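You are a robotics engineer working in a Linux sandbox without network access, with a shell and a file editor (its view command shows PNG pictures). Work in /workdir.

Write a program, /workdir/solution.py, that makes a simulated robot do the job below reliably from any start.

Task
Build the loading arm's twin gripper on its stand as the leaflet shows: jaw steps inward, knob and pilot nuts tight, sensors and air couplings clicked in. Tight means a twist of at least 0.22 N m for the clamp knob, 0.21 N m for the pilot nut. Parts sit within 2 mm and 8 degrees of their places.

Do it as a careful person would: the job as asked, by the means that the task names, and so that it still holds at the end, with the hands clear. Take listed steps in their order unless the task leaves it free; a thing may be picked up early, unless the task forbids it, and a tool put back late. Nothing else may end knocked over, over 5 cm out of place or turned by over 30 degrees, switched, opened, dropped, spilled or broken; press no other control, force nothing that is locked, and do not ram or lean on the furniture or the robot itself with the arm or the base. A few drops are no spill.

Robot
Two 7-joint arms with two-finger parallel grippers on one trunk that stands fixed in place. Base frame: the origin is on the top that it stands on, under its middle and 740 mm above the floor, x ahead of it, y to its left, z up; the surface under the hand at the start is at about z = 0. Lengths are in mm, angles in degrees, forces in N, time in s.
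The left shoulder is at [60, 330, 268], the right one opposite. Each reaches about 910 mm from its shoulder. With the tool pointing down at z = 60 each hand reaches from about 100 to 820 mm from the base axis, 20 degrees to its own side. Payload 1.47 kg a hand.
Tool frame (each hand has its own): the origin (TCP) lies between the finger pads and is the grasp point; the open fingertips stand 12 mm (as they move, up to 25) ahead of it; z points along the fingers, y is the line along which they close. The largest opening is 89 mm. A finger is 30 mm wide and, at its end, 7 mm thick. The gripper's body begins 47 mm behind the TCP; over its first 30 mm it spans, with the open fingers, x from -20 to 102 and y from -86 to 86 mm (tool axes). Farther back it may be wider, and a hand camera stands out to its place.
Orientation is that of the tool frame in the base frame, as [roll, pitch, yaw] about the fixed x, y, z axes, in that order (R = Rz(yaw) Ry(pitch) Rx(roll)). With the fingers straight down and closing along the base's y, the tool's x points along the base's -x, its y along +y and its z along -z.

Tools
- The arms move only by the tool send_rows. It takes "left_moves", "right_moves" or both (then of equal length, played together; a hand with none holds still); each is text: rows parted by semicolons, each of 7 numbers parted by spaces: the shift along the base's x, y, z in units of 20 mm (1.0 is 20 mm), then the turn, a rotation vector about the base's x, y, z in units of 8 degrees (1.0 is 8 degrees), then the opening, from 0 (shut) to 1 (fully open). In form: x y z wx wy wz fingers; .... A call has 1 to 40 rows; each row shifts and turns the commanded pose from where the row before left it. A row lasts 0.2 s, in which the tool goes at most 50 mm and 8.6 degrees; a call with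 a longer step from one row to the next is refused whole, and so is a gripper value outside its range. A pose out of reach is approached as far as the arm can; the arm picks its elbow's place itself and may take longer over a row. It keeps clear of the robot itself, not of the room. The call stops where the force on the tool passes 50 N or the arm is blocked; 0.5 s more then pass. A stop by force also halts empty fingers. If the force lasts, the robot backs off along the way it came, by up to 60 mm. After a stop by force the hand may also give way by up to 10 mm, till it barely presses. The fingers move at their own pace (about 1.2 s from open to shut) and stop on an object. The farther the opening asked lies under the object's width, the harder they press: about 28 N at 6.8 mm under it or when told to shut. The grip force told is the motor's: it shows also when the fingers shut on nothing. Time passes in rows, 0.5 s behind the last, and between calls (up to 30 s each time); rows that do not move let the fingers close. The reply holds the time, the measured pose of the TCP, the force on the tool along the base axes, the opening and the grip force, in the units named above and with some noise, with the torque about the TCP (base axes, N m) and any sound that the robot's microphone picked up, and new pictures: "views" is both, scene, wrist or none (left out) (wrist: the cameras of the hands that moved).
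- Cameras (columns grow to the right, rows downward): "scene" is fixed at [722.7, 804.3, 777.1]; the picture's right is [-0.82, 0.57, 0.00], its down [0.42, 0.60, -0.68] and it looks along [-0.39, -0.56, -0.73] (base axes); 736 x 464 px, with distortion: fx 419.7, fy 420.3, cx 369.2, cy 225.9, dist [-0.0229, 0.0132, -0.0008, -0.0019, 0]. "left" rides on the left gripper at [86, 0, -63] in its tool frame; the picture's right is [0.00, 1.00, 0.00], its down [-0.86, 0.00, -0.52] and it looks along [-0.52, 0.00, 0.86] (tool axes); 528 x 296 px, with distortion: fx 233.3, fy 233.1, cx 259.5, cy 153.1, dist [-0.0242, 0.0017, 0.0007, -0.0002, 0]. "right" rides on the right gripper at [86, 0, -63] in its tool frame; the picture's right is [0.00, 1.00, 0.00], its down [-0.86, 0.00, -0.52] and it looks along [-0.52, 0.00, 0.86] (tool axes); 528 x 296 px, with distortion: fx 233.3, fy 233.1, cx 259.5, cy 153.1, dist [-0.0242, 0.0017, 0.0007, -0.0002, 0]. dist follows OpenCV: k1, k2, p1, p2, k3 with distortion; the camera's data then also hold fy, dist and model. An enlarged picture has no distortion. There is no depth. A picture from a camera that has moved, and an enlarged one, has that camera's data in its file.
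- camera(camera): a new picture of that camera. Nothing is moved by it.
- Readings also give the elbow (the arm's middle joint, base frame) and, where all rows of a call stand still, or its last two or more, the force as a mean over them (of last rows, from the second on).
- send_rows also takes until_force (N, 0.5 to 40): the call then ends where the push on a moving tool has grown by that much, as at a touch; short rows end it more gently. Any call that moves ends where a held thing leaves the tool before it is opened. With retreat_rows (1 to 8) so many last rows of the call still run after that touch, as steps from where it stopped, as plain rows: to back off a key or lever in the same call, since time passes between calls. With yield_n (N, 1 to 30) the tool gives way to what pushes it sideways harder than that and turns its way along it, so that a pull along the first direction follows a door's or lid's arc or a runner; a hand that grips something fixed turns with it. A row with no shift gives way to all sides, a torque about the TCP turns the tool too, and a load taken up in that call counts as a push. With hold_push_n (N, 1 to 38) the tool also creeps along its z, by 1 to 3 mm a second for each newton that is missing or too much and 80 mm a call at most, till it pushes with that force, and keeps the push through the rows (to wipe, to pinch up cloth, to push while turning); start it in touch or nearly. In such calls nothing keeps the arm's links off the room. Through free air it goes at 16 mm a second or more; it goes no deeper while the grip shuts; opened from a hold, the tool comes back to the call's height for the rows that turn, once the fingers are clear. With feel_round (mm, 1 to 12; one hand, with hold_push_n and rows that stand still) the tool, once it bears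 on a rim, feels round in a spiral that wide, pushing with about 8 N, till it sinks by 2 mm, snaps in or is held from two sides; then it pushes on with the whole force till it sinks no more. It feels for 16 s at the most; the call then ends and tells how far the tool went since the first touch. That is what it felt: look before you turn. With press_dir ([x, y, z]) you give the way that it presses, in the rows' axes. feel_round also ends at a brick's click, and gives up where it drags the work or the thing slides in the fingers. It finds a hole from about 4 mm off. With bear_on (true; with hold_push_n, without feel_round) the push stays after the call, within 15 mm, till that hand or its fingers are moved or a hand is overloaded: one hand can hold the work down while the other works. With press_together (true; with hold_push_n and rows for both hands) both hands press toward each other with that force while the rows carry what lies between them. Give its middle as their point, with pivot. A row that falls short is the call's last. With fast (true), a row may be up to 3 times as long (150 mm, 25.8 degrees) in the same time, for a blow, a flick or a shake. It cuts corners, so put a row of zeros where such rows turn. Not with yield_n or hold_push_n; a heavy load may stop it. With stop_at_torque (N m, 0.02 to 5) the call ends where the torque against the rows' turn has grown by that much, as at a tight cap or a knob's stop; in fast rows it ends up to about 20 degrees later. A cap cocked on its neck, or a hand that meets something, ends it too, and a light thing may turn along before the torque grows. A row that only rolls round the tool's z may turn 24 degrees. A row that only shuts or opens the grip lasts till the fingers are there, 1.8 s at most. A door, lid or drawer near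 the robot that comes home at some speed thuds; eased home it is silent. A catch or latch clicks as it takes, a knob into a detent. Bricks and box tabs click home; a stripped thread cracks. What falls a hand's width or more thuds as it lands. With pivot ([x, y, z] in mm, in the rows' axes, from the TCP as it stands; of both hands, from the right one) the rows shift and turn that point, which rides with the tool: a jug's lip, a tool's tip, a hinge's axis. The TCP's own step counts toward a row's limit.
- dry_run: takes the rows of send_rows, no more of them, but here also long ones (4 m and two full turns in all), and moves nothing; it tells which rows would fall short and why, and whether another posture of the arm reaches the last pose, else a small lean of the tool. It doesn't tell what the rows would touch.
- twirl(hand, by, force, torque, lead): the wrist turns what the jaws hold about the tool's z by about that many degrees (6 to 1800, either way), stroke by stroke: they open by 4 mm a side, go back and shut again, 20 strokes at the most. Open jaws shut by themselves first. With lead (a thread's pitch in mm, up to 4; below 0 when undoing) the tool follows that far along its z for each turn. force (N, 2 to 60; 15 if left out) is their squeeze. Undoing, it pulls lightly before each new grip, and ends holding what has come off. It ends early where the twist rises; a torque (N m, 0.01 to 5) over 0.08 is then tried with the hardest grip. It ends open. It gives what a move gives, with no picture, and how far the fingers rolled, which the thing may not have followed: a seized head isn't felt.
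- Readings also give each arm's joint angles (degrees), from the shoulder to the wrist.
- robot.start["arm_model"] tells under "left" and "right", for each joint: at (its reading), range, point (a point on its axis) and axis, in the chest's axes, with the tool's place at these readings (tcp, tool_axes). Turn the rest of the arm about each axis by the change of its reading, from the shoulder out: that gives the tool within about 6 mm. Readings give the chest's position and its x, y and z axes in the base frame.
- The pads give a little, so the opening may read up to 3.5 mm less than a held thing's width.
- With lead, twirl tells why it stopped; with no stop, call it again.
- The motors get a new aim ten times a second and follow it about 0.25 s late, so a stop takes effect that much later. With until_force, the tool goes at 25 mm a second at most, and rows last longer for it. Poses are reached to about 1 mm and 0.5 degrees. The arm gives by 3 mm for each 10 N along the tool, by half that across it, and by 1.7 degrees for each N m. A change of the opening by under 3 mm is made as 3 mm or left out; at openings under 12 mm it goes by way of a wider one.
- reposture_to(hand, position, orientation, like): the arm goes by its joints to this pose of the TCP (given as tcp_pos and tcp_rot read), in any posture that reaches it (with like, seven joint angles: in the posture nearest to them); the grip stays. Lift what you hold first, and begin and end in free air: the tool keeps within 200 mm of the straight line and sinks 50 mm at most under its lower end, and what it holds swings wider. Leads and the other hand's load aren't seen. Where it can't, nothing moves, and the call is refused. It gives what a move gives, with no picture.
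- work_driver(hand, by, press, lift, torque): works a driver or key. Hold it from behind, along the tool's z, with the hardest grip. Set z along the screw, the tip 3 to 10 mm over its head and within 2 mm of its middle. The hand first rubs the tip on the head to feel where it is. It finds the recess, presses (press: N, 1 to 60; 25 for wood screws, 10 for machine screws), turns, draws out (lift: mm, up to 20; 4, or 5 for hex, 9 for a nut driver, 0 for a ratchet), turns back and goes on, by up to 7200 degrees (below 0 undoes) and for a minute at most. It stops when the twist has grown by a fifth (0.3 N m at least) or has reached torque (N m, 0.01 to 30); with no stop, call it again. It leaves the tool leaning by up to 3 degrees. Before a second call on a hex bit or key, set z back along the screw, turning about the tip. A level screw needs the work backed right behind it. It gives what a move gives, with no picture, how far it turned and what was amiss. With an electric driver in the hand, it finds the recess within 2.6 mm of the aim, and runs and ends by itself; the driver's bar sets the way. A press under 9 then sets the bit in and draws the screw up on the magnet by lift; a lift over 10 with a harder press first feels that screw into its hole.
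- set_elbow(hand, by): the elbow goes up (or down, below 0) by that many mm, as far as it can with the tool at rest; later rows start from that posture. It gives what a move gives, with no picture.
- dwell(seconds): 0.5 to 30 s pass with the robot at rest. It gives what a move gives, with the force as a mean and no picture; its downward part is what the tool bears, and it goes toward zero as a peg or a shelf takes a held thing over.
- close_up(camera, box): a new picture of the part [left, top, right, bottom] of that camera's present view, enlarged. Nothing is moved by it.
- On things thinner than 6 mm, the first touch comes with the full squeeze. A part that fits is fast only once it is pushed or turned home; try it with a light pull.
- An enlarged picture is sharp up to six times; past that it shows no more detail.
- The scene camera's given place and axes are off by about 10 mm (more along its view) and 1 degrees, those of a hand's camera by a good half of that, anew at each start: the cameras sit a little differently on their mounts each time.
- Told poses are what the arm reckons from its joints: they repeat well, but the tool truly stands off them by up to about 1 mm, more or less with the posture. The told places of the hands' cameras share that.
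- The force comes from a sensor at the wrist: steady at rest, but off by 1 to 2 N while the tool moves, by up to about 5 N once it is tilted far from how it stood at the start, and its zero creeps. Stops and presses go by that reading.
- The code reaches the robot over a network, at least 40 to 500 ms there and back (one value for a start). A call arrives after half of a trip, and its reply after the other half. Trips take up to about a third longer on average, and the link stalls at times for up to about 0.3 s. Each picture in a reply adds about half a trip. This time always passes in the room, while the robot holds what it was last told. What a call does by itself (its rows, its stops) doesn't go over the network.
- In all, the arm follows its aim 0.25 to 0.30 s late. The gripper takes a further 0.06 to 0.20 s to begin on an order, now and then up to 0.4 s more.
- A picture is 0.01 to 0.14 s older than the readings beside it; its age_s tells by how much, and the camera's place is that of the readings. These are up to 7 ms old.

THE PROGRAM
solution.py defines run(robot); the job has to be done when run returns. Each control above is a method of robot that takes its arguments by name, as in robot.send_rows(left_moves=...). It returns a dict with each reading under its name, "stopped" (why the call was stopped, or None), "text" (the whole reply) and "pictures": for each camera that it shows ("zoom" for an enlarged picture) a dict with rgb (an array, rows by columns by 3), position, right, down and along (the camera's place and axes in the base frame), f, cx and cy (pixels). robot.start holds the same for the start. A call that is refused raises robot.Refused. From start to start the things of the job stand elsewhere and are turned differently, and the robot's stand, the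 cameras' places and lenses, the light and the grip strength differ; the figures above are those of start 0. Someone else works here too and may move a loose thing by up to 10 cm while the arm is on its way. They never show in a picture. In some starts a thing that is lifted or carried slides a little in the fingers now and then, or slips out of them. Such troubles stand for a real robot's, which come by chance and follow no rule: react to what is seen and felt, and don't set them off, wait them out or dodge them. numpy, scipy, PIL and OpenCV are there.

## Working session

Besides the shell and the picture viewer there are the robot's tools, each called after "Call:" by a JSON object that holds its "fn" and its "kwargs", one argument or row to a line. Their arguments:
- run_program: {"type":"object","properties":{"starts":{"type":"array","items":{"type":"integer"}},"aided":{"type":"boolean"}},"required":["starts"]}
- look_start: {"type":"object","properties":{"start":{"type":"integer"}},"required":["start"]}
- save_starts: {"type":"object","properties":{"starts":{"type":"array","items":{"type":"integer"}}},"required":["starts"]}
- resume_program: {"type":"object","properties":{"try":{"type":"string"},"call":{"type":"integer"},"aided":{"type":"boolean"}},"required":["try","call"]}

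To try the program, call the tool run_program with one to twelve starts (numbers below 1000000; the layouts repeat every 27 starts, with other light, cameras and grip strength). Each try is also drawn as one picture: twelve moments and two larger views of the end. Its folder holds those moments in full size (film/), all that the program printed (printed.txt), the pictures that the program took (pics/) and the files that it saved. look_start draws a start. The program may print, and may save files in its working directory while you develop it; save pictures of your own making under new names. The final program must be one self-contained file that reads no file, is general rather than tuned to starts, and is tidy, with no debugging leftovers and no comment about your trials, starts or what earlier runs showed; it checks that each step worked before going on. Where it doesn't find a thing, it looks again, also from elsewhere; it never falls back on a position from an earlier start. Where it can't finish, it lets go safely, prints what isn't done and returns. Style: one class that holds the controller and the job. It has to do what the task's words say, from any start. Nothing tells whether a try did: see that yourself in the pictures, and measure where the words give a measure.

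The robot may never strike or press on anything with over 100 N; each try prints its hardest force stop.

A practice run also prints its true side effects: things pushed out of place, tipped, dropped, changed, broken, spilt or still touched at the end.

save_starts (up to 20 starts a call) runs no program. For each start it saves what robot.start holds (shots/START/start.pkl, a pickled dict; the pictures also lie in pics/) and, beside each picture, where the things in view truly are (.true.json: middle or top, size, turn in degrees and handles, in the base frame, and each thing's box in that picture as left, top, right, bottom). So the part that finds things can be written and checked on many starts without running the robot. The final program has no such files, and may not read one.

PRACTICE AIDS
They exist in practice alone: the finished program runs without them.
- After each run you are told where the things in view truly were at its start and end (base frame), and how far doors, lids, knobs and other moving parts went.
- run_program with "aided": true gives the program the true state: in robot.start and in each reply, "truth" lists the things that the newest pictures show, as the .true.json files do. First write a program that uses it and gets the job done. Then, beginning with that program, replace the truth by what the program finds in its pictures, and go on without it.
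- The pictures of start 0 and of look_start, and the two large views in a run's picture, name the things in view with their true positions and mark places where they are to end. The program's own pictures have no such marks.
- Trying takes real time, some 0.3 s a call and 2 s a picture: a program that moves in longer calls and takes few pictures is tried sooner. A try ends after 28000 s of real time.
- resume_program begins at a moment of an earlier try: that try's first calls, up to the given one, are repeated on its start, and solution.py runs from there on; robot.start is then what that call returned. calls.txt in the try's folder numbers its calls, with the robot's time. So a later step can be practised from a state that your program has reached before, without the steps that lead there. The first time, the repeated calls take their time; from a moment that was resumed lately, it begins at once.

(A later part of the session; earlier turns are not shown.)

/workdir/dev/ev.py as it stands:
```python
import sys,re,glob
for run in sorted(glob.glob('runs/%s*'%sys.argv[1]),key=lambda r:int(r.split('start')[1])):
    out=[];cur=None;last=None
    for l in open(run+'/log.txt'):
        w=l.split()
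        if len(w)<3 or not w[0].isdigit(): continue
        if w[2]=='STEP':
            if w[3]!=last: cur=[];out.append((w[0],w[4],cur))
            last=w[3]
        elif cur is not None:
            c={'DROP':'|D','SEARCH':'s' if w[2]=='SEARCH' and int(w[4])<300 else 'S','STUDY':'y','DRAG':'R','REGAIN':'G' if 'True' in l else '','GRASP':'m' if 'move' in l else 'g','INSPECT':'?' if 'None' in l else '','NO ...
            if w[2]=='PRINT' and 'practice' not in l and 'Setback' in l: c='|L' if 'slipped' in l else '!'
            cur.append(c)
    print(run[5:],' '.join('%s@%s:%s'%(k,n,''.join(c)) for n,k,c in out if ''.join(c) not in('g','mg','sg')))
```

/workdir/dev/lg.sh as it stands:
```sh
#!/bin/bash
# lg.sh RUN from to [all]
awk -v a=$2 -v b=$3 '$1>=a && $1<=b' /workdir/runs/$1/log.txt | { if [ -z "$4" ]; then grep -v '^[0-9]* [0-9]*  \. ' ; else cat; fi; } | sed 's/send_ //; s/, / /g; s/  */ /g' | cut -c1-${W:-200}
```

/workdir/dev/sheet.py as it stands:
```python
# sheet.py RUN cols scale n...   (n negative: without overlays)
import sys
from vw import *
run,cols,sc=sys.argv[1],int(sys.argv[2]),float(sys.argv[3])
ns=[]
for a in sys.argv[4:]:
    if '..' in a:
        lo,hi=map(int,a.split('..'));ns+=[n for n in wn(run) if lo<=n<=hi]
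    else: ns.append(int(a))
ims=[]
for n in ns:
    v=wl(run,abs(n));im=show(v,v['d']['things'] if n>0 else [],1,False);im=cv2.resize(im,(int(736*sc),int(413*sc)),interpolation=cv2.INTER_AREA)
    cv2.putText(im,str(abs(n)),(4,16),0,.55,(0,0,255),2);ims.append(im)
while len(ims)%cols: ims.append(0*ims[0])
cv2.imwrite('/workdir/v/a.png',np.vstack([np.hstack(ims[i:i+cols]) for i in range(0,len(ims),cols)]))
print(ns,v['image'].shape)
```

Call:
{"fn": "run_program", "kwargs": {
  "starts": [82,83,87,89,90,91,94,100,108,112,123,126],
  "aided": true
}}

```text
start 82: the program ran to its end; ended at 1996 s after 658 calls; force stops 0; side effects: none; picture: runs/022_start82/film.png
truly, at the start (base frame, mm): carrier bar middle [467.0, -99.0, 55.0], turned -45.0 degrees; gripper body middle [191.0, -232.0, 18.0], turned 136.0 degrees; stepped jaw middle [887.0, -317.0, 15.0], turned 146.0 degrees; stepped jaw middle [563.0, -448.0, 15.0], turned -135.0 degrees; stepped jaw middle [831.0, -354.0, 15.0], turned 3.0 degrees; gripper body middle [271.0, 46.0, 18.0], turned -6.0 degrees; wedge piston middle [160.0, -23.0, 23.0], turned 81.0 degrees; jaw cover middle [128.0, -130.0, 12.0], turned 28.0 degrees; stepped jaw middle [770.0, -156.0, 15.0], turned -95.0 degrees; stepped jaw middle [357.0, -337.0, 15.0], turned 48.0 degrees; stepped jaw middle [675.0, -186.0, 15.0], turned -51.0 degrees; clamp knob middle [697.0, -326.0, 16.0], turned 45.0 degrees; pilot nut middle [295.0, -313.0, 11.0], turned 33.0 degrees; jaw sensor middle [670.0, -249.0, 7.0], turned -9.0 degrees; air coupling middle [781.0, -364.0, 8.0], turned 86.0 degrees; pilot nut middle [493.0, -349.0, 11.0], turned -28.0 degrees
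truly, at the end (base frame, mm): carrier bar middle [368.0, -198.0, 71.0], turned -45.0 degrees; gripper body middle [426.0, -258.0, 58.0], turned 75.0 degrees; jaw cover middle [309.0, -138.0, 88.0], turned -131.0 degrees; stepped jaw middle [435.0, -283.0, 81.0], turned -75.0 degrees; stepped jaw middle [284.0, -132.0, 81.0], turned 164.0 degrees; stepped jaw middle [446.0, -241.0, 81.0], turned 45.0 degrees; gripper body middle [310.0, -136.0, 58.0], turned -45.0 degrees; jaw cover middle [429.0, -258.0, 88.0], turned -107.0 degrees; stepped jaw middle [404.0, -252.0, 81.0], turned 165.0 degrees; stepped jaw middle [315.0, -162.0, 81.0], turned -75.0 degrees; stepped jaw middle [326.0, -120.0, 81.0], turned 45.0 degrees; clamp knob middle [368.0, -198.0, 56.0], turned -160.0 degrees; pilot nut middle [308.0, -138.0, 111.0], turned -171.0 degrees; jaw sensor middle [275.0, -84.0, 52.0], turned 37.0 degrees; air coupling middle [460.0, -312.0, 49.0], turned -78.0 degrees; pilot nut middle [428.0, -258.0, 111.0], turned 173.0 degrees
134 Setback: the fingers do not get round the body as planned.
540 Setback: the coupling has not clicked in.
658 The twin gripper is built.
built 20 () t 1996.0 real 4231 cpu 300 MB 229

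start 83: the program ran to its end; ended at 2004 s after 796 calls; force stops 0; side effects: none; picture: runs/022_start83/film.png
truly, at the start (base frame, mm): carrier bar middle [467.0, 170.0, 55.0], turned -135.0 degrees; gripper body middle [756.0, 409.0, 18.0], turned -168.0 degrees; wedge piston middle [378.0, 463.0, 23.0], turned -165.0 degrees; jaw cover middle [570.0, 395.0, 12.0], turned -57.0 degrees; stepped jaw middle [271.0, 320.0, 15.0], turned -56.0 degrees; stepped jaw middle [240.0, 378.0, 15.0], turned 66.0 degrees; gripper body middle [420.0, 534.0, 18.0], turned -118.0 degrees; wedge piston middle [360.0, 160.0, 23.0], turned 173.0 degrees; jaw cover middle [660.0, 347.0, 12.0], turned 85.0 degrees; stepped jaw middle [335.0, 363.0, 15.0], turned 157.0 degrees; stepped jaw middle [332.0, -42.0, 15.0], turned -156.0 degrees; stepped jaw middle [201.0, 270.0, 15.0], turned -178.0 degrees; clamp knob middle [94.0, 80.0, 16.0], turned 35.0 degrees; jaw sensor middle [201.0, 187.0, 7.0], turned 91.0 degrees; air coupling middle [303.0, -120.0, 8.0], turned -89.0 degrees; jaw sensor middle [264.0, 260.0, 7.0], turned 136.0 degrees
truly, at the end (base frame, mm): carrier bar middle [368.0, 269.0, 71.0], turned -135.0 degrees; gripper body middle [306.0, 208.0, 58.0], turned 105.0 degrees; wedge piston middle [308.0, 208.0, 75.0], turned 171.0 degrees; jaw cover middle [428.0, 329.0, 88.0], turned -87.0 degrees; stepped jaw middle [404.0, 323.0, 81.0], turned -165.0 degrees; stepped jaw middle [315.0, 233.0, 81.0], turned 75.0 degrees; stepped jaw middle [326.0, 191.0, 81.0], turned -45.0 degrees; gripper body middle [430.0, 327.0, 58.0], turned -135.0 degrees; wedge piston middle [428.0, 329.0, 75.0], turned -143.0 degrees; jaw cover middle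 [309.0, 208.0, 88.0], turned 85.0 degrees; stepped jaw middle [434.0, 353.0, 81.0], turned 75.0 degrees; stepped jaw middle [446.0, 312.0, 81.0], turned -45.0 degrees; stepped jaw middle [284.0, 202.0, 81.0], turned -165.0 degrees; clamp knob middle [368.0, 269.0, 56.0], turned -133.0 degrees; pilot nut middle [308.0, 208.0, 111.0], turned -88.0 degrees; jaw sensor middle [481.0, 362.0, 52.0], turned -11.0 degrees
580 Setback: the stand does not look as expected.
603 Setback: the stand does not look as expected.
627 Setback: the stand does not look as expected.
650 Setback: the stand does not look as expected.
674 Setback: the stand does not look as expected.
698 Setback: the stand does not look as expected.
721 Setback: the stand does not look as expected.
745 Setback: the stand does not look as expected.
769 Setback: the stand does not look as expected.
792 Setback: the stand does not look as expected.
796 Not fitted: sensor.
built 19 ((19, 'sensor'),) t 2003.9 real 4208 cpu 301 MB 208

start 87: the program ran to its end; ended at 2122 s after 736 calls; force stops 0; side effects: none; picture: runs/022_start87/film.png
truly, at the start (base frame, mm): carrier bar middle [467.0, 170.0, 55.0], turned -135.0 degrees; gripper body middle [270.0, 408.0, 18.0], turned 176.0 degrees; wedge piston middle [557.0, 511.0, 23.0], turned 118.0 degrees; jaw cover middle [633.0, 493.0, 12.0], turned 55.0 degrees; stepped jaw middle [301.0, -220.0, 15.0], turned 177.0 degrees; stepped jaw middle [343.0, -177.0, 15.0], turned -138.0 degrees; stepped jaw middle [237.0, 122.0, 15.0], turned -101.0 degrees; gripper body middle [458.0, 446.0, 18.0], turned -100.0 degrees; wedge piston middle [531.0, 372.0, 23.0], turned 53.0 degrees; jaw cover middle [797.0, 271.0, 12.0], turned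 2.0 degrees; stepped jaw middle [329.0, 123.0, 15.0], turned -123.0 degrees; stepped jaw middle [438.0, 217.0, 15.0], turned -153.0 degrees; stepped jaw middle [218.0, 23.0, 15.0], turned -123.0 degrees; clamp knob middle [331.0, -20.0, 16.0], turned 105.0 degrees; pilot nut middle [474.0, 86.0, 11.0], turned -25.0 degrees; jaw sensor middle [507.0, 280.0, 7.0], turned -69.0 degrees
truly, at the end (base frame, mm): carrier bar middle [368.0, 269.0, 71.0], turned -135.0 degrees; gripper body middle [425.0, 329.0, 58.0], turned 106.0 degrees; wedge piston middle [308.0, 208.0, 75.0], turned 82.0 degrees; jaw cover middle [428.0, 329.0, 88.0], turned 27.0 degrees; stepped jaw middle [315.0, 232.0, 81.0], turned 75.0 degrees; stepped jaw middle [284.0, 202.0, 81.0], turned -165.0 degrees; stepped jaw middle [445.0, 312.0, 81.0], turned -46.0 degrees; gripper body middle [309.0, 211.0, 58.0], turned -15.0 degrees; wedge piston middle [428.0, 329.0, 75.0], turned 37.0 degrees; jaw cover middle [309.0, 208.0, 88.0], turned 2.0 degrees; stepped jaw middle [404.0, 323.0, 81.0], turned -165.0 degrees; stepped jaw middle [434.0, 354.0, 81.0], turned 75.0 degrees; stepped jaw middle [326.0, 191.0, 81.0], turned -45.0 degrees; clamp knob middle [368.0, 269.0, 56.0], turned -16.0 degrees; pilot nut middle [427.0, 329.0, 111.0], turned 154.0 degrees; jaw sensor middle [276.0, 154.0, 52.0], turned 168.0 degrees
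582 Setback: the fingers do not get round the sensor as planned.
624 Setback: the fingers do not get round the sensor as planned.
663 Setback: the fingers do not get round the sensor as planned.
736 The twin gripper is built.
built 20 () t 2122.3 real 4212 cpu 268 MB 224

start 89: the program ran to its end; ended at 1812 s after 645 calls; force stops 0; side effects: none; picture: runs/022_start89/film.png
truly, at the start (base frame, mm): carrier bar middle [440.0, 223.0, 50.0], turned 45.0 degrees; gripper body middle [383.0, 620.0, 18.0], turned -83.0 degrees; wedge piston middle [481.0, 522.0, 23.0], turned 73.0 degrees; jaw cover middle [677.0, 459.0, 12.0], turned -23.0 degrees; stepped jaw middle [365.0, 378.0, 15.0], turned 35.0 degrees; stepped jaw middle [62.0, -159.0, 15.0], turned 57.0 degrees; stepped jaw middle [282.0, 4.0, 15.0], turned -109.0 degrees; gripper body middle [517.0, 441.0, 18.0], turned 86.0 degrees; wedge piston middle [617.0, 288.0, 23.0], turned 122.0 degrees; jaw cover middle [231.0, 476.0, 12.0], turned 70.0 degrees; stepped jaw middle [37.0, 125.0, 15.0], turned 144.0 degrees; stepped jaw middle [447.0, 93.0, 15.0], turned 18.0 degrees; clamp knob middle [127.0, 102.0, 16.0], turned -126.0 degrees; pilot nut middle [514.0, 124.0, 11.0], turned 43.0 degrees; jaw sensor middle [156.0, -8.0, 7.0], turned -73.0 degrees; air coupling middle [144.0, -178.0, 8.0], turned -48.0 degrees
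truly, at the end (base frame, mm): carrier bar middle [333.0, 233.0, 71.0], turned -135.0 degrees; gripper body middle [274.0, 171.0, 58.0], turned -135.0 degrees; wedge piston middle [272.0, 173.0, 75.0], turned 38.0 degrees; jaw cover middle [392.0, 293.0, 88.0], turned -57.0 degrees; stepped jaw middle [411.0, 275.0, 81.0], turned -45.0 degrees; stepped jaw middle [290.0, 155.0, 81.0], turned -44.0 degrees; stepped jaw middle [369.0, 287.0, 81.0], turned -165.0 degrees; gripper body middle [390.0, 293.0, 58.0], turned 105.0 degrees; wedge piston middle [393.0, 293.0, 75.0], turned 171.0 degrees; jaw cover middle [273.0, 173.0, 88.0], turned 87.0 degrees; stepped jaw middle [248.0, 166.0, 81.0], turned -165.0 degrees; stepped jaw middle [279.0, 197.0, 81.0], turned 75.0 degrees; stepped jaw middle [399.0, 318.0, 81.0], turned 75.0 degrees; clamp knob middle [332.0, 233.0, 56.0], turned 62.0 degrees; pilot nut middle [393.0, 293.0, 111.0], turned 176.0 degrees; jaw sensor middle [446.0, 326.0, 52.0], turned -34.0 degrees
645 The twin gripper is built.
built 20 () t 1812.2 real 3986 cpu 253 MB 371

start 90: the program ran to its end; ended at 1855 s after 602 calls; force stops 0; side effects: none; picture: runs/022_start90/film.png
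truly, at the start (base frame, mm): carrier bar middle [471.0, 74.0, 55.0], turned 42.0 degrees; gripper body middle [547.0, 353.0, 18.0], turned -9.0 degrees; wedge piston middle [478.0, 532.0, 23.0], turned 130.0 degrees; jaw cover middle [852.0, 211.0, 12.0], turned -156.0 degrees; stepped jaw middle [435.0, -237.0, 15.0], turned -25.0 degrees; stepped jaw middle [318.0, -43.0, 15.0], turned -53.0 degrees; stepped jaw middle [279.0, -5.0, 15.0], turned 124.0 degrees; gripper body middle [220.0, 225.0, 18.0], turned -85.0 degrees; wedge piston middle [627.0, 246.0, 23.0], turned 178.0 degrees; jaw cover middle [666.0, 327.0, 12.0], turned -96.0 degrees; stepped jaw middle [135.0, 180.0, 15.0], turned -90.0 degrees; stepped jaw middle [331.0, 45.0, 15.0], turned 95.0 degrees; stepped jaw middle [203.0, 104.0, 15.0], turned 161.0 degrees; clamp knob middle [197.0, -32.0, 16.0], turned 141.0 degrees; pilot nut middle [157.0, 10.0, 11.0], turned 33.0 degrees; jaw sensor middle [180.0, 144.0, 7.0], turned -74.0 degrees
truly, at the end (base frame, mm): carrier bar middle [368.0, 198.0, 71.0], turned -135.0 degrees; gripper body middle [429.0, 260.0, 58.0], turned -15.0 degrees; wedge piston middle [308.0, 138.0, 75.0], turned 101.0 degrees; jaw cover middle [308.0, 138.0, 88.0], turned -156.0 degrees; stepped jaw middle [314.0, 162.0, 81.0], turned 75.0 degrees; stepped jaw middle [446.0, 240.0, 81.0], turned -45.0 degrees; stepped jaw middle [325.0, 120.0, 81.0], turned -45.0 degrees; gripper body middle [309.0, 136.0, 58.0], turned -135.0 degrees; wedge piston middle [429.0, 258.0, 75.0], turned -153.0 degrees; jaw cover middle [429.0, 257.0, 88.0], turned -113.0 degrees; stepped jaw middle [283.0, 131.0, 81.0], turned -165.0 degrees; stepped jaw middle [435.0, 281.0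, 81.0], turned 74.0 degrees; stepped jaw middle [405.0, 251.0, 81.0], turned -165.0 degrees; clamp knob middle [368.0, 198.0, 56.0], turned 5.0 degrees; pilot nut middle [428.0, 258.0, 111.0], turned -150.0 degrees; jaw sensor middle [274.0, 85.0, 52.0], turned -34.0 degrees
602 The twin gripper is built.
built 20 () t 1855.4 real 3933 cpu 226 MB 209

start 91: the program ran to its end; ended at 2639 s after 1105 calls; force stops 0; side effects: none; picture: runs/022_start91/film.png
truly, at the start (base frame, mm): carrier bar middle [467.0, 99.0, 55.0], turned -135.0 degrees; gripper body middle [797.0, 231.0, 18.0], turned -153.0 degrees; jaw cover middle [571.0, 530.0, 12.0], turned -122.0 degrees; stepped jaw middle [395.0, 113.0, 15.0], turned 41.0 degrees; stepped jaw middle [269.0, 230.0, 15.0], turned -118.0 degrees; stepped jaw middle [50.0, 96.0, 15.0], turned -79.0 degrees; gripper body middle [624.0, 352.0, 18.0], turned -31.0 degrees; wedge piston middle [723.0, 398.0, 23.0], turned 151.0 degrees; jaw cover middle [658.0, 472.0, 12.0], turned 33.0 degrees; stepped jaw middle [96.0, 39.0, 15.0], turned 21.0 degrees; stepped jaw middle [205.0, -3.0, 15.0], turned 32.0 degrees; stepped jaw middle [294.0, 4.0, 15.0], turned 38.0 degrees; clamp knob middle [102.0, -45.0, 16.0], turned -100.0 degrees; pilot nut middle [303.0, -63.0, 11.0], turned 136.0 degrees; jaw sensor middle [362.0, -101.0, 7.0], turned -121.0 degrees; air coupling middle [121.0, -130.0, 8.0], turned -179.0 degrees
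truly, at the end (base frame, mm): carrier bar middle [368.0, 198.0, 71.0], turned -135.0 degrees; gripper body middle [310.0, 136.0, 58.0], turned -135.0 degrees; jaw cover middle [429.0, 258.0, 88.0], turned -151.0 degrees; stepped jaw middle [446.0, 240.0, 81.0], turned -45.0 degrees; stepped jaw middle [435.0, 283.0, 81.0], turned 75.0 degrees; stepped jaw middle [326.0, 120.0, 81.0], turned -45.0 degrees; gripper body middle [429.0, 261.0, 58.0], turned -15.0 degrees; wedge piston middle [308.0, 138.0, 75.0], turned 114.0 degrees; jaw cover middle [308.0, 137.0, 88.0], turned -2.0 degrees; stepped jaw middle [314.0, 162.0, 81.0], turned 75.0 degrees; stepped jaw middle [284.0, 131.0, 81.0], turned -165.0 degrees; stepped jaw middle [404.0, 252.0, 81.0], turned -165.0 degrees; clamp knob middle [368.0, 198.0, 56.0], turned -129.0 degrees; pilot nut middle [428.0, 258.0, 111.0], turned -14.0 degrees; jaw sensor middle [481.0, 290.0, 52.0], turned 13.0 degrees; air coupling middle [460.0, 311.0, 49.0], turned -168.0 degrees
149 Setback: the body slipped out of the fingers.
311 Setback: the jaw slipped out of the fingers.
373 Setback: the jaw slipped out of the fingers.
405 Setback: the jaw slipped out of the fingers.
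542 Setback: the cover slipped out of the fingers.
641 Setback: the coupling slipped out of the fingers.
789 Setback: the coupling has not clicked in.
832 Setback: the sensor slipped out of the fingers.
870 Setback: the sensor slipped out of the fingers.
911 Setback: the sensor slipped out of the fingers.
965 Setback: the sensor slipped out of the fingers.
1015 Setback: the sensor slipped out of the fingers.
1105 The twin gripper is built.
built 20 () t 2638.5 real 5071 cpu 392 MB 211

start 94: the program ran to its end; ended at 2083 s after 787 calls; force stops 0; side effects: none; picture: runs/022_start94/film.png
truly, at the start (base frame, mm): carrier bar middle [467.0, 99.0, 55.0], turned -135.0 degrees; gripper body middle [317.0, 314.0, 18.0], turned -123.0 degrees; wedge piston middle [450.0, 465.0, 23.0], turned -53.0 degrees; jaw cover middle [514.0, 502.0, 12.0], turned -40.0 degrees; stepped jaw middle [357.0, -207.0, 15.0], turned 147.0 degrees; stepped jaw middle [157.0, 198.0, 15.0], turned -20.0 degrees; stepped jaw middle [103.0, -2.0, 15.0], turned 37.0 degrees; gripper body middle [644.0, 475.0, 18.0], turned 172.0 degrees; wedge piston middle [481.0, 422.0, 23.0], turned 42.0 degrees; jaw cover middle [639.0, 283.0, 12.0], turned 133.0 degrees; stepped jaw middle [181.0, -33.0, 15.0], turned 93.0 degrees; stepped jaw middle [319.0, -81.0, 15.0], turned 140.0 degrees; stepped jaw middle [140.0, -124.0, 15.0], turned 111.0 degrees; clamp knob middle [163.0, 52.0, 16.0], turned 1.0 degrees; pilot nut middle [275.0, 3.0, 11.0], turned 144.0 degrees; jaw sensor middle [238.0, 241.0, 7.0], turned -49.0 degrees
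truly, at the end (base frame, mm): carrier bar middle [368.0, 198.0, 71.0], turned -135.0 degrees; gripper body middle [430.0, 256.0, 58.0], turned -135.0 degrees; wedge piston middle [308.0, 137.0, 75.0], turned -66.0 degrees; jaw cover middle [308.0, 137.0, 88.0], turned -63.0 degrees; stepped jaw middle [404.0, 251.0, 81.0], turned -165.0 degrees; stepped jaw middle [315.0, 161.0, 81.0], turned 74.0 degrees; stepped jaw middle [283.0, 131.0, 81.0], turned -165.0 degrees; gripper body middle [305.0, 137.0, 58.0], turned 105.0 degrees; wedge piston middle [428.0, 258.0, 75.0], turned 71.0 degrees; jaw cover middle [429.0, 258.0, 88.0], turned 101.0 degrees; stepped jaw middle [435.0, 282.0, 81.0], turned 76.0 degrees; stepped jaw middle [446.0, 240.0, 81.0], turned -44.0 degrees; stepped jaw middle [325.0, 120.0, 81.0], turned -46.0 degrees; clamp knob middle [368.0, 198.0, 56.0], turned -78.0 degrees; pilot nut middle [308.0, 138.0, 111.0], turned -7.0 degrees; jaw sensor middle [275.0, 84.0, 52.0], turned -57.0 degrees
126 Setback: the knob has slid in the fingers.
163 Setback: the body slipped out of the fingers.
244 Setback: the piston slipped out of the fingers.
365 Setback: the jaw slipped out of the fingers.
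487 Setback: the cover slipped out of the fingers.
787 The twin gripper is built.
built 20 () t 2083.1 real 4251 cpu 347 MB 226

start 100: the program ran to its end; ended at 2029 s after 661 calls; force stops 0; side effects: none; picture: runs/022_start100/film.png
truly, at the start (base frame, mm): carrier bar middle [396.0, 99.0, 55.0], turned -135.0 degrees; gripper body middle [225.0, 439.0, 18.0], turned -159.0 degrees; wedge piston middle [373.0, 374.0, 23.0], turned 45.0 degrees; jaw cover middle [644.0, 247.0, 12.0], turned 29.0 degrees; stepped jaw middle [293.0, 86.0, 15.0], turned 79.0 degrees; stepped jaw middle [363.0, 156.0, 15.0], turned 138.0 degrees; stepped jaw middle [188.0, -120.0, 15.0], turned -148.0 degrees; gripper body middle [192.0, 297.0, 18.0], turned 135.0 degrees; wedge piston middle [558.0, 540.0, 23.0], turned -117.0 degrees; jaw cover middle [501.0, 288.0, 12.0], turned -36.0 degrees; stepped jaw middle [557.0, 163.0, 15.0], turned 159.0 degrees; stepped jaw middle [260.0, 261.0, 15.0], turned 21.0 degrees; stepped jaw middle [305.0, -203.0, 15.0], turned -20.0 degrees; jaw sensor middle [112.0, 152.0, 7.0], turned 150.0 degrees; air coupling middle [146.0, 1.0, 8.0], turned 157.0 degrees; pilot nut middle [194.0, 20.0, 11.0], turned 43.0 degrees
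truly, at the end (base frame, mm): carrier bar middle [297.0, 198.0, 71.0], turned -135.0 degrees; gripper body middle [360.0, 257.0, 58.0], turned -135.0 degrees; wedge piston middle [358.0, 258.0, 75.0], turned 75.0 degrees; jaw cover middle [237.0, 137.0, 88.0], turned -31.0 degrees; stepped jaw middle [213.0, 131.0, 81.0], turned -165.0 degrees; stepped jaw middle [375.0, 241.0, 81.0], turned -45.0 degrees; stepped jaw middle [334.0, 252.0, 81.0], turned -165.0 degrees; gripper body middle [235.0, 137.0, 58.0], turned 105.0 degrees; wedge piston middle [237.0, 138.0, 75.0], turned -155.0 degrees; jaw cover middle [358.0, 258.0, 88.0], turned 25.0 degrees; stepped jaw middle [364.0, 282.0, 81.0], turned 75.0 degrees; stepped jaw middle [254.0, 120.0, 81.0], turned -45.0 degrees; stepped jaw middle [244.0, 162.0, 81.0], turned 75.0 degrees; clamp knob middle [297.0, 198.0, 56.0], turned 147.0 degrees; pilot nut middle [237.0, 138.0, 111.0], turned 149.0 degrees; jaw sensor middle [411.0, 291.0, 52.0], turned -57.0 degrees
661 The twin gripper is built.
built 20 () t 2028.9 real 4078 cpu 233 MB 225

start 108: the program ran to its end; ended at 2401 s after 915 calls; force stops 0; side effects: none; picture: runs/022_start108/film.png
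truly, at the start (base frame, mm): carrier bar middle [445.0, 119.0, 55.0], turned 43.0 degrees; gripper body middle [392.0, 383.0, 18.0], turned 23.0 degrees; wedge piston middle [705.0, 358.0, 23.0], turned -174.0 degrees; jaw cover middle [640.0, 296.0, 12.0], turned 132.0 degrees; stepped jaw middle [241.0, 255.0, 15.0], turned -127.0 degrees; stepped jaw middle [366.0, -135.0, 15.0], turned -35.0 degrees; stepped jaw middle [323.0, -251.0, 15.0], turned -180.0 degrees; gripper body middle [318.0, 303.0, 18.0], turned -87.0 degrees; wedge piston middle [516.0, 381.0, 23.0], turned 125.0 degrees; jaw cover middle [583.0, 548.0, 12.0], turned 61.0 degrees; stepped jaw middle [77.0, -57.0, 15.0], turned 92.0 degrees; stepped jaw middle [197.0, 216.0, 15.0], turned 92.0 degrees; stepped jaw middle [314.0, -170.0, 15.0], turned -127.0 degrees; clamp knob middle [100.0, -204.0, 16.0], turned 79.0 degrees; pilot nut middle [24.0, -175.0, 11.0], turned -10.0 degrees; jaw sensor middle [327.0, -73.0, 7.0], turned -145.0 degrees
truly, at the end (base frame, mm): carrier bar middle [368.0, 198.0, 71.0], turned -135.0 degrees; gripper body middle [429.0, 260.0, 58.0], turned -15.0 degrees; wedge piston middle [308.0, 138.0, 75.0], turned 156.0 degrees; jaw cover middle [429.0, 258.0, 88.0], turned 102.0 degrees; stepped jaw middle [325.0, 121.0, 81.0], turned -45.0 degrees; stepped jaw middle [404.0, 251.0, 81.0], turned -165.0 degrees; stepped jaw middle [435.0, 282.0, 81.0], turned 74.0 degrees; gripper body middle [308.0, 141.0, 58.0], turned -15.0 degrees; wedge piston middle [428.0, 258.0, 75.0], turned 97.0 degrees; jaw cover middle [308.0, 138.0, 88.0], turned 61.0 degrees; stepped jaw middle [314.0, 163.0, 81.0], turned 75.0 degrees; stepped jaw middle [284.0, 132.0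, 81.0], turned -165.0 degrees; stepped jaw middle [446.0, 240.0, 81.0], turned -46.0 degrees; clamp knob middle [368.0, 198.0, 56.0], turned -160.0 degrees; pilot nut middle [307.0, 138.0, 111.0], turned 25.0 degrees; jaw sensor middle [275.0, 84.0, 52.0], turned 169.0 degrees
239 Setback: the jaw has slid in the fingers.
282 Setback: the jaw has slid in the fingers.
321 Setback: the jaw slipped out of the fingers.
703 Setback: the sensor has not clicked in.
750 Setback: the sensor slipped out of the fingers.
794 Setback: the sensor slipped out of the fingers.
842 Setback: the sensor slipped out of the fingers.
915 The twin gripper is built.
built 20 () t 2401.4 real 4890 cpu 287 MB 231

start 112: the program ran to its end; ended at 1764 s after 619 calls; force stops 0; side effects: none; picture: runs/022_start112/film.png
truly, at the start (base frame, mm): carrier bar middle [533.0, 83.0, 50.0], turned -134.0 degrees; gripper body middle [504.0, 385.0, 18.0], turned 47.0 degrees; wedge piston middle [523.0, 524.0, 23.0], turned 39.0 degrees; jaw cover middle [601.0, 277.0, 12.0], turned 138.0 degrees; stepped jaw middle [392.0, 125.0, 15.0], turned 118.0 degrees; stepped jaw middle [150.0, 231.0, 15.0], turned 70.0 degrees; stepped jaw middle [384.0, -243.0, 15.0], turned 84.0 degrees; gripper body middle [319.0, 319.0, 18.0], turned 45.0 degrees; wedge piston middle [409.0, 359.0, 23.0], turned 127.0 degrees; jaw cover middle [759.0, 211.0, 12.0], turned -104.0 degrees; stepped jaw middle [490.0, 217.0, 15.0], turned 72.0 degrees; stepped jaw middle [117.0, -93.0, 15.0], turned 42.0 degrees; stepped jaw middle [347.0, -44.0, 15.0], turned -37.0 degrees; clamp knob middle [352.0, -178.0, 16.0], turned -102.0 degrees; pilot nut middle [272.0, -126.0, 11.0], turned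 150.0 degrees; jaw sensor middle [134.0, 171.0, 7.0], turned 142.0 degrees
truly, at the end (base frame, mm): carrier bar middle [368.0, 198.0, 71.0], turned -135.0 degrees; gripper body middle [305.0, 138.0, 58.0], turned 104.0 degrees; wedge piston middle [308.0, 138.0, 75.0], turned 9.0 degrees; jaw cover middle [429.0, 258.0, 88.0], turned 108.0 degrees; stepped jaw middle [435.0, 282.0, 81.0], turned 74.0 degrees; stepped jaw middle [284.0, 132.0, 81.0], turned -165.0 degrees; stepped jaw middle [405.0, 252.0, 81.0], turned -165.0 degrees; gripper body middle [429.0, 260.0, 58.0], turned -15.0 degrees; wedge piston middle [429.0, 258.0, 75.0], turned 98.0 degrees; jaw cover middle [308.0, 138.0, 88.0], turned -104.0 degrees; stepped jaw middle [315.0, 162.0, 81.0], turned 74.0 degrees; stepped jaw middle [325.0, 120.0, 81.0], turned -46.0 degrees; stepped jaw middle [446.0, 240.0, 81.0], turned -44.0 degrees; clamp knob middle [368.0, 198.0, 56.0], turned 104.0 degrees; pilot nut middle [308.0, 138.0, 111.0], turned 48.0 degrees; jaw sensor middle [275.0, 85.0, 52.0], turned -57.0 degrees
619 The twin gripper is built.
built 20 () t 1763.8 real 3793 cpu 259 MB 390

start 123: the program ran to its end; ended at 1874 s after 619 calls; force stops 0; side effects: none; picture: runs/022_start123/film.png
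truly, at the start (base frame, mm): carrier bar middle [467.0, -170.0, 55.0], turned -45.0 degrees; gripper body middle [71.0, -150.0, 18.0], turned 14.0 degrees; wedge piston middle [178.0, -67.0, 23.0], turned 35.0 degrees; jaw cover middle [291.0, 69.0, 12.0], turned -115.0 degrees; stepped jaw middle [637.0, -495.0, 15.0], turned -88.0 degrees; stepped jaw middle [506.0, -458.0, 15.0], turned -118.0 degrees; stepped jaw middle [708.0, -351.0, 15.0], turned -63.0 degrees; gripper body middle [183.0, -255.0, 18.0], turned -50.0 degrees; wedge piston middle [219.0, 81.0, 23.0], turned -148.0 degrees; jaw cover middle [259.0, -88.0, 12.0], turned -149.0 degrees; stepped jaw middle [294.0, -512.0, 15.0], turned -176.0 degrees; stepped jaw middle [447.0, -438.0, 15.0], turned -136.0 degrees; stepped jaw middle [548.0, -379.0, 15.0], turned -66.0 degrees; clamp knob middle [731.0, -297.0, 16.0], turned -57.0 degrees; pilot nut middle [357.0, -460.0, 11.0], turned 134.0 degrees; jaw sensor middle [472.0, -83.0, 7.0], turned -140.0 degrees
truly, at the end (base frame, mm): carrier bar middle [368.0, -269.0, 71.0], turned -45.0 degrees; gripper body middle [310.0, -207.0, 58.0], turned -45.0 degrees; jaw cover middle [429.0, -328.0, 88.0], turned -159.0 degrees; stepped jaw middle [435.0, -353.0, 81.0], turned -75.0 degrees; stepped jaw middle [405.0, -323.0, 81.0], turned 165.0 degrees; stepped jaw middle [446.0, -311.0, 81.0], turned 45.0 degrees; gripper body middle [430.0, -327.0, 58.0], turned -45.0 degrees; jaw cover middle [309.0, -208.0, 88.0], turned -135.0 degrees; stepped jaw middle [315.0, -233.0, 81.0], turned -75.0 degrees; stepped jaw middle [284.0, -202.0, 81.0], turned 165.0 degrees; stepped jaw middle [326.0, -191.0, 81.0], turned 46.0 degrees; clamp knob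 middle [368.0, -269.0, 56.0], turned 69.0 degrees; pilot nut middle [428.0, -329.0, 111.0], turned -32.0 degrees; jaw sensor middle [482.0, -361.0, 52.0], turned -12.0 degrees; air coupling middle [461.0, -382.0, 49.0], turned -77.0 degrees; pilot nut middle [308.0, -208.0, 111.0], turned -62.0 degrees
299 Setback: the jaw does not go home.
379 Setback: the jaw has slid in the fingers.
619 The twin gripper is built.
built 20 () t 1873.6 real 3990 cpu 228 MB 213

start 126: the program ran to its end; ended at 1845 s after 637 calls; force stops 0; side effects: none; picture: runs/022_start126/film.png
truly, at the start (base frame, mm): carrier bar middle [483.0, 226.0, 55.0], turned -150.0 degrees; gripper body middle [751.0, 289.0, 18.0], turned 146.0 degrees; wedge piston middle [289.0, 460.0, 23.0], turned -113.0 degrees; jaw cover middle [455.0, 614.0, 12.0], turned 120.0 degrees; stepped jaw middle [290.0, 338.0, 15.0], turned 73.0 degrees; stepped jaw middle [320.0, 98.0, 15.0], turned 152.0 degrees; stepped jaw middle [328.0, 42.0, 15.0], turned 150.0 degrees; gripper body middle [618.0, 604.0, 18.0], turned 45.0 degrees; wedge piston middle [393.0, 392.0, 23.0], turned 24.0 degrees; jaw cover middle [694.0, 493.0, 12.0], turned 126.0 degrees; stepped jaw middle [294.0, -6.0, 15.0], turned 154.0 degrees; stepped jaw middle [449.0, 41.0, 15.0], turned -145.0 degrees; clamp knob middle [186.0, 361.0, 16.0], turned -76.0 degrees; pilot nut middle [270.0, -57.0, 11.0], turned 127.0 degrees; jaw sensor middle [170.0, 191.0, 7.0], turned 147.0 degrees; air coupling middle [251.0, -160.0, 8.0], turned -31.0 degrees
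truly, at the end (base frame, mm): carrier bar middle [368.0, 269.0, 71.0], turned -135.0 degrees; gripper body middle [426.0, 329.0, 58.0], turned 105.0 degrees; wedge piston middle [428.0, 329.0, 75.0], turned -128.0 degrees; jaw cover middle [429.0, 330.0, 88.0], turned 91.0 degrees; stepped jaw middle [435.0, 354.0, 81.0], turned 76.0 degrees; stepped jaw middle [446.0, 312.0, 81.0], turned -45.0 degrees; stepped jaw middle [315.0, 233.0, 81.0], turned 75.0 degrees; gripper body middle [306.0, 208.0, 58.0], turned 105.0 degrees; wedge piston middle [308.0, 209.0, 75.0], turned -7.0 degrees; jaw cover middle [309.0, 208.0, 88.0], turned 125.0 degrees; stepped jaw middle [326.0, 191.0, 81.0], turned -45.0 degrees; stepped jaw middle [404.0, 323.0, 81.0], turned -164.0 degrees; stepped jaw middle [284.0, 202.0, 81.0], turned -165.0 degrees; clamp knob middle [368.0, 269.0, 56.0], turned 69.0 degrees; pilot nut middle [308.0, 209.0, 111.0], turned -168.0 degrees; jaw sensor middle [482.0, 362.0, 52.0], turned -12.0 degrees
511 Setback: the coupling has slid in the fingers.
542 Setback: the coupling has not clicked in.
637 The twin gripper is built.
built 20 () t 1844.8 real 3879 cpu 248 MB 207
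```

```bash
cd /workdir; ./py dev/ev.py 022; grep -h AFTER runs/022_*/log.txt | awk '{print $4,$5}' | sort | uniq -c; W=200 dev/lg.sh 022_start83 535 605 | cut -c1-200; ./py dev/sheet.py 022_start83 4 0.8 556..581
```

```text
022_start82 body@126:g!syg coupling@517:g!gG
022_start83 sensor@553:!!!!!!!!!!FAIL
022_start87 nut@364:nnyg sensor@526:m?sym!sym!snym!symg
022_start89 cover@345:nng nut@419:Snnymg
022_start90 coupling@441:nyg
022_start91 body@142:m|Lsymg jaw@303:g|Lsyg jaw@361:m|Lsym|Lsnymg jaw@466:mmg cover@535:g|Lsyg coupling@630:m|Lsnnymg coupling@710:Cnnmg!gG sensor@805:mg|Lsyg|Lsnym|Lsnnymg|Lsymg|Lsnnyg
022_start94 knob@98:sg!g body@156:g|Lsyg piston@237:g|Lsyg jaw@354:g|Lsymg cover@478:g|Lsy?symg
022_start100 knob@87:smg coupling@510:Cnnnnmg
022_start108 knob@87:smg jaw@225:g!g jaw@268:g!g jaw@311:m|Lsymg sensor@665:mg!sym|Lsym|Lsnnnyg|Lsnnymg
022_start112 knob@86:s?syg nut@382:Syg
022_start123 jaw@262:g!g jaw@368:g!g nut@439:nnyg
022_start126 knob@95:snnnnmg coupling@477:mg!g!gG
      9 coupling 0
     15 coupling None
     12 knob 0
     23 nut 0
      1 nut None
     23 sensor 0
544 1654 HELD [-0.1 -0. -0. ] [ 0. -0. 0.] 0.60
544 1654 STAND [-0.33 -0.36 0.37] 0.32
545 1657 SEAT [501.5 361.3 74.4] lean 29
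553 1668 STAND [-0.53 -0.45 0.47] 0.28
553 1668 AFTER sensor 0 [(array([-146. 14. 52.]) 0)]
553 1668 STEP 19 sensor real 3727 cpu 212
580 1710 PRINT Setback: the stand does not look as expected.
582 1717 STEP 19 sensor real 3793 cpu 223
603 1741 PRINT Setback: the stand does not look as expected.
605 1747 STEP 19 sensor real 3837 cpu 231
[561, 562, 565, 566, 569, 570, 575, 576, 579, 580] (296, 528, 3)
```

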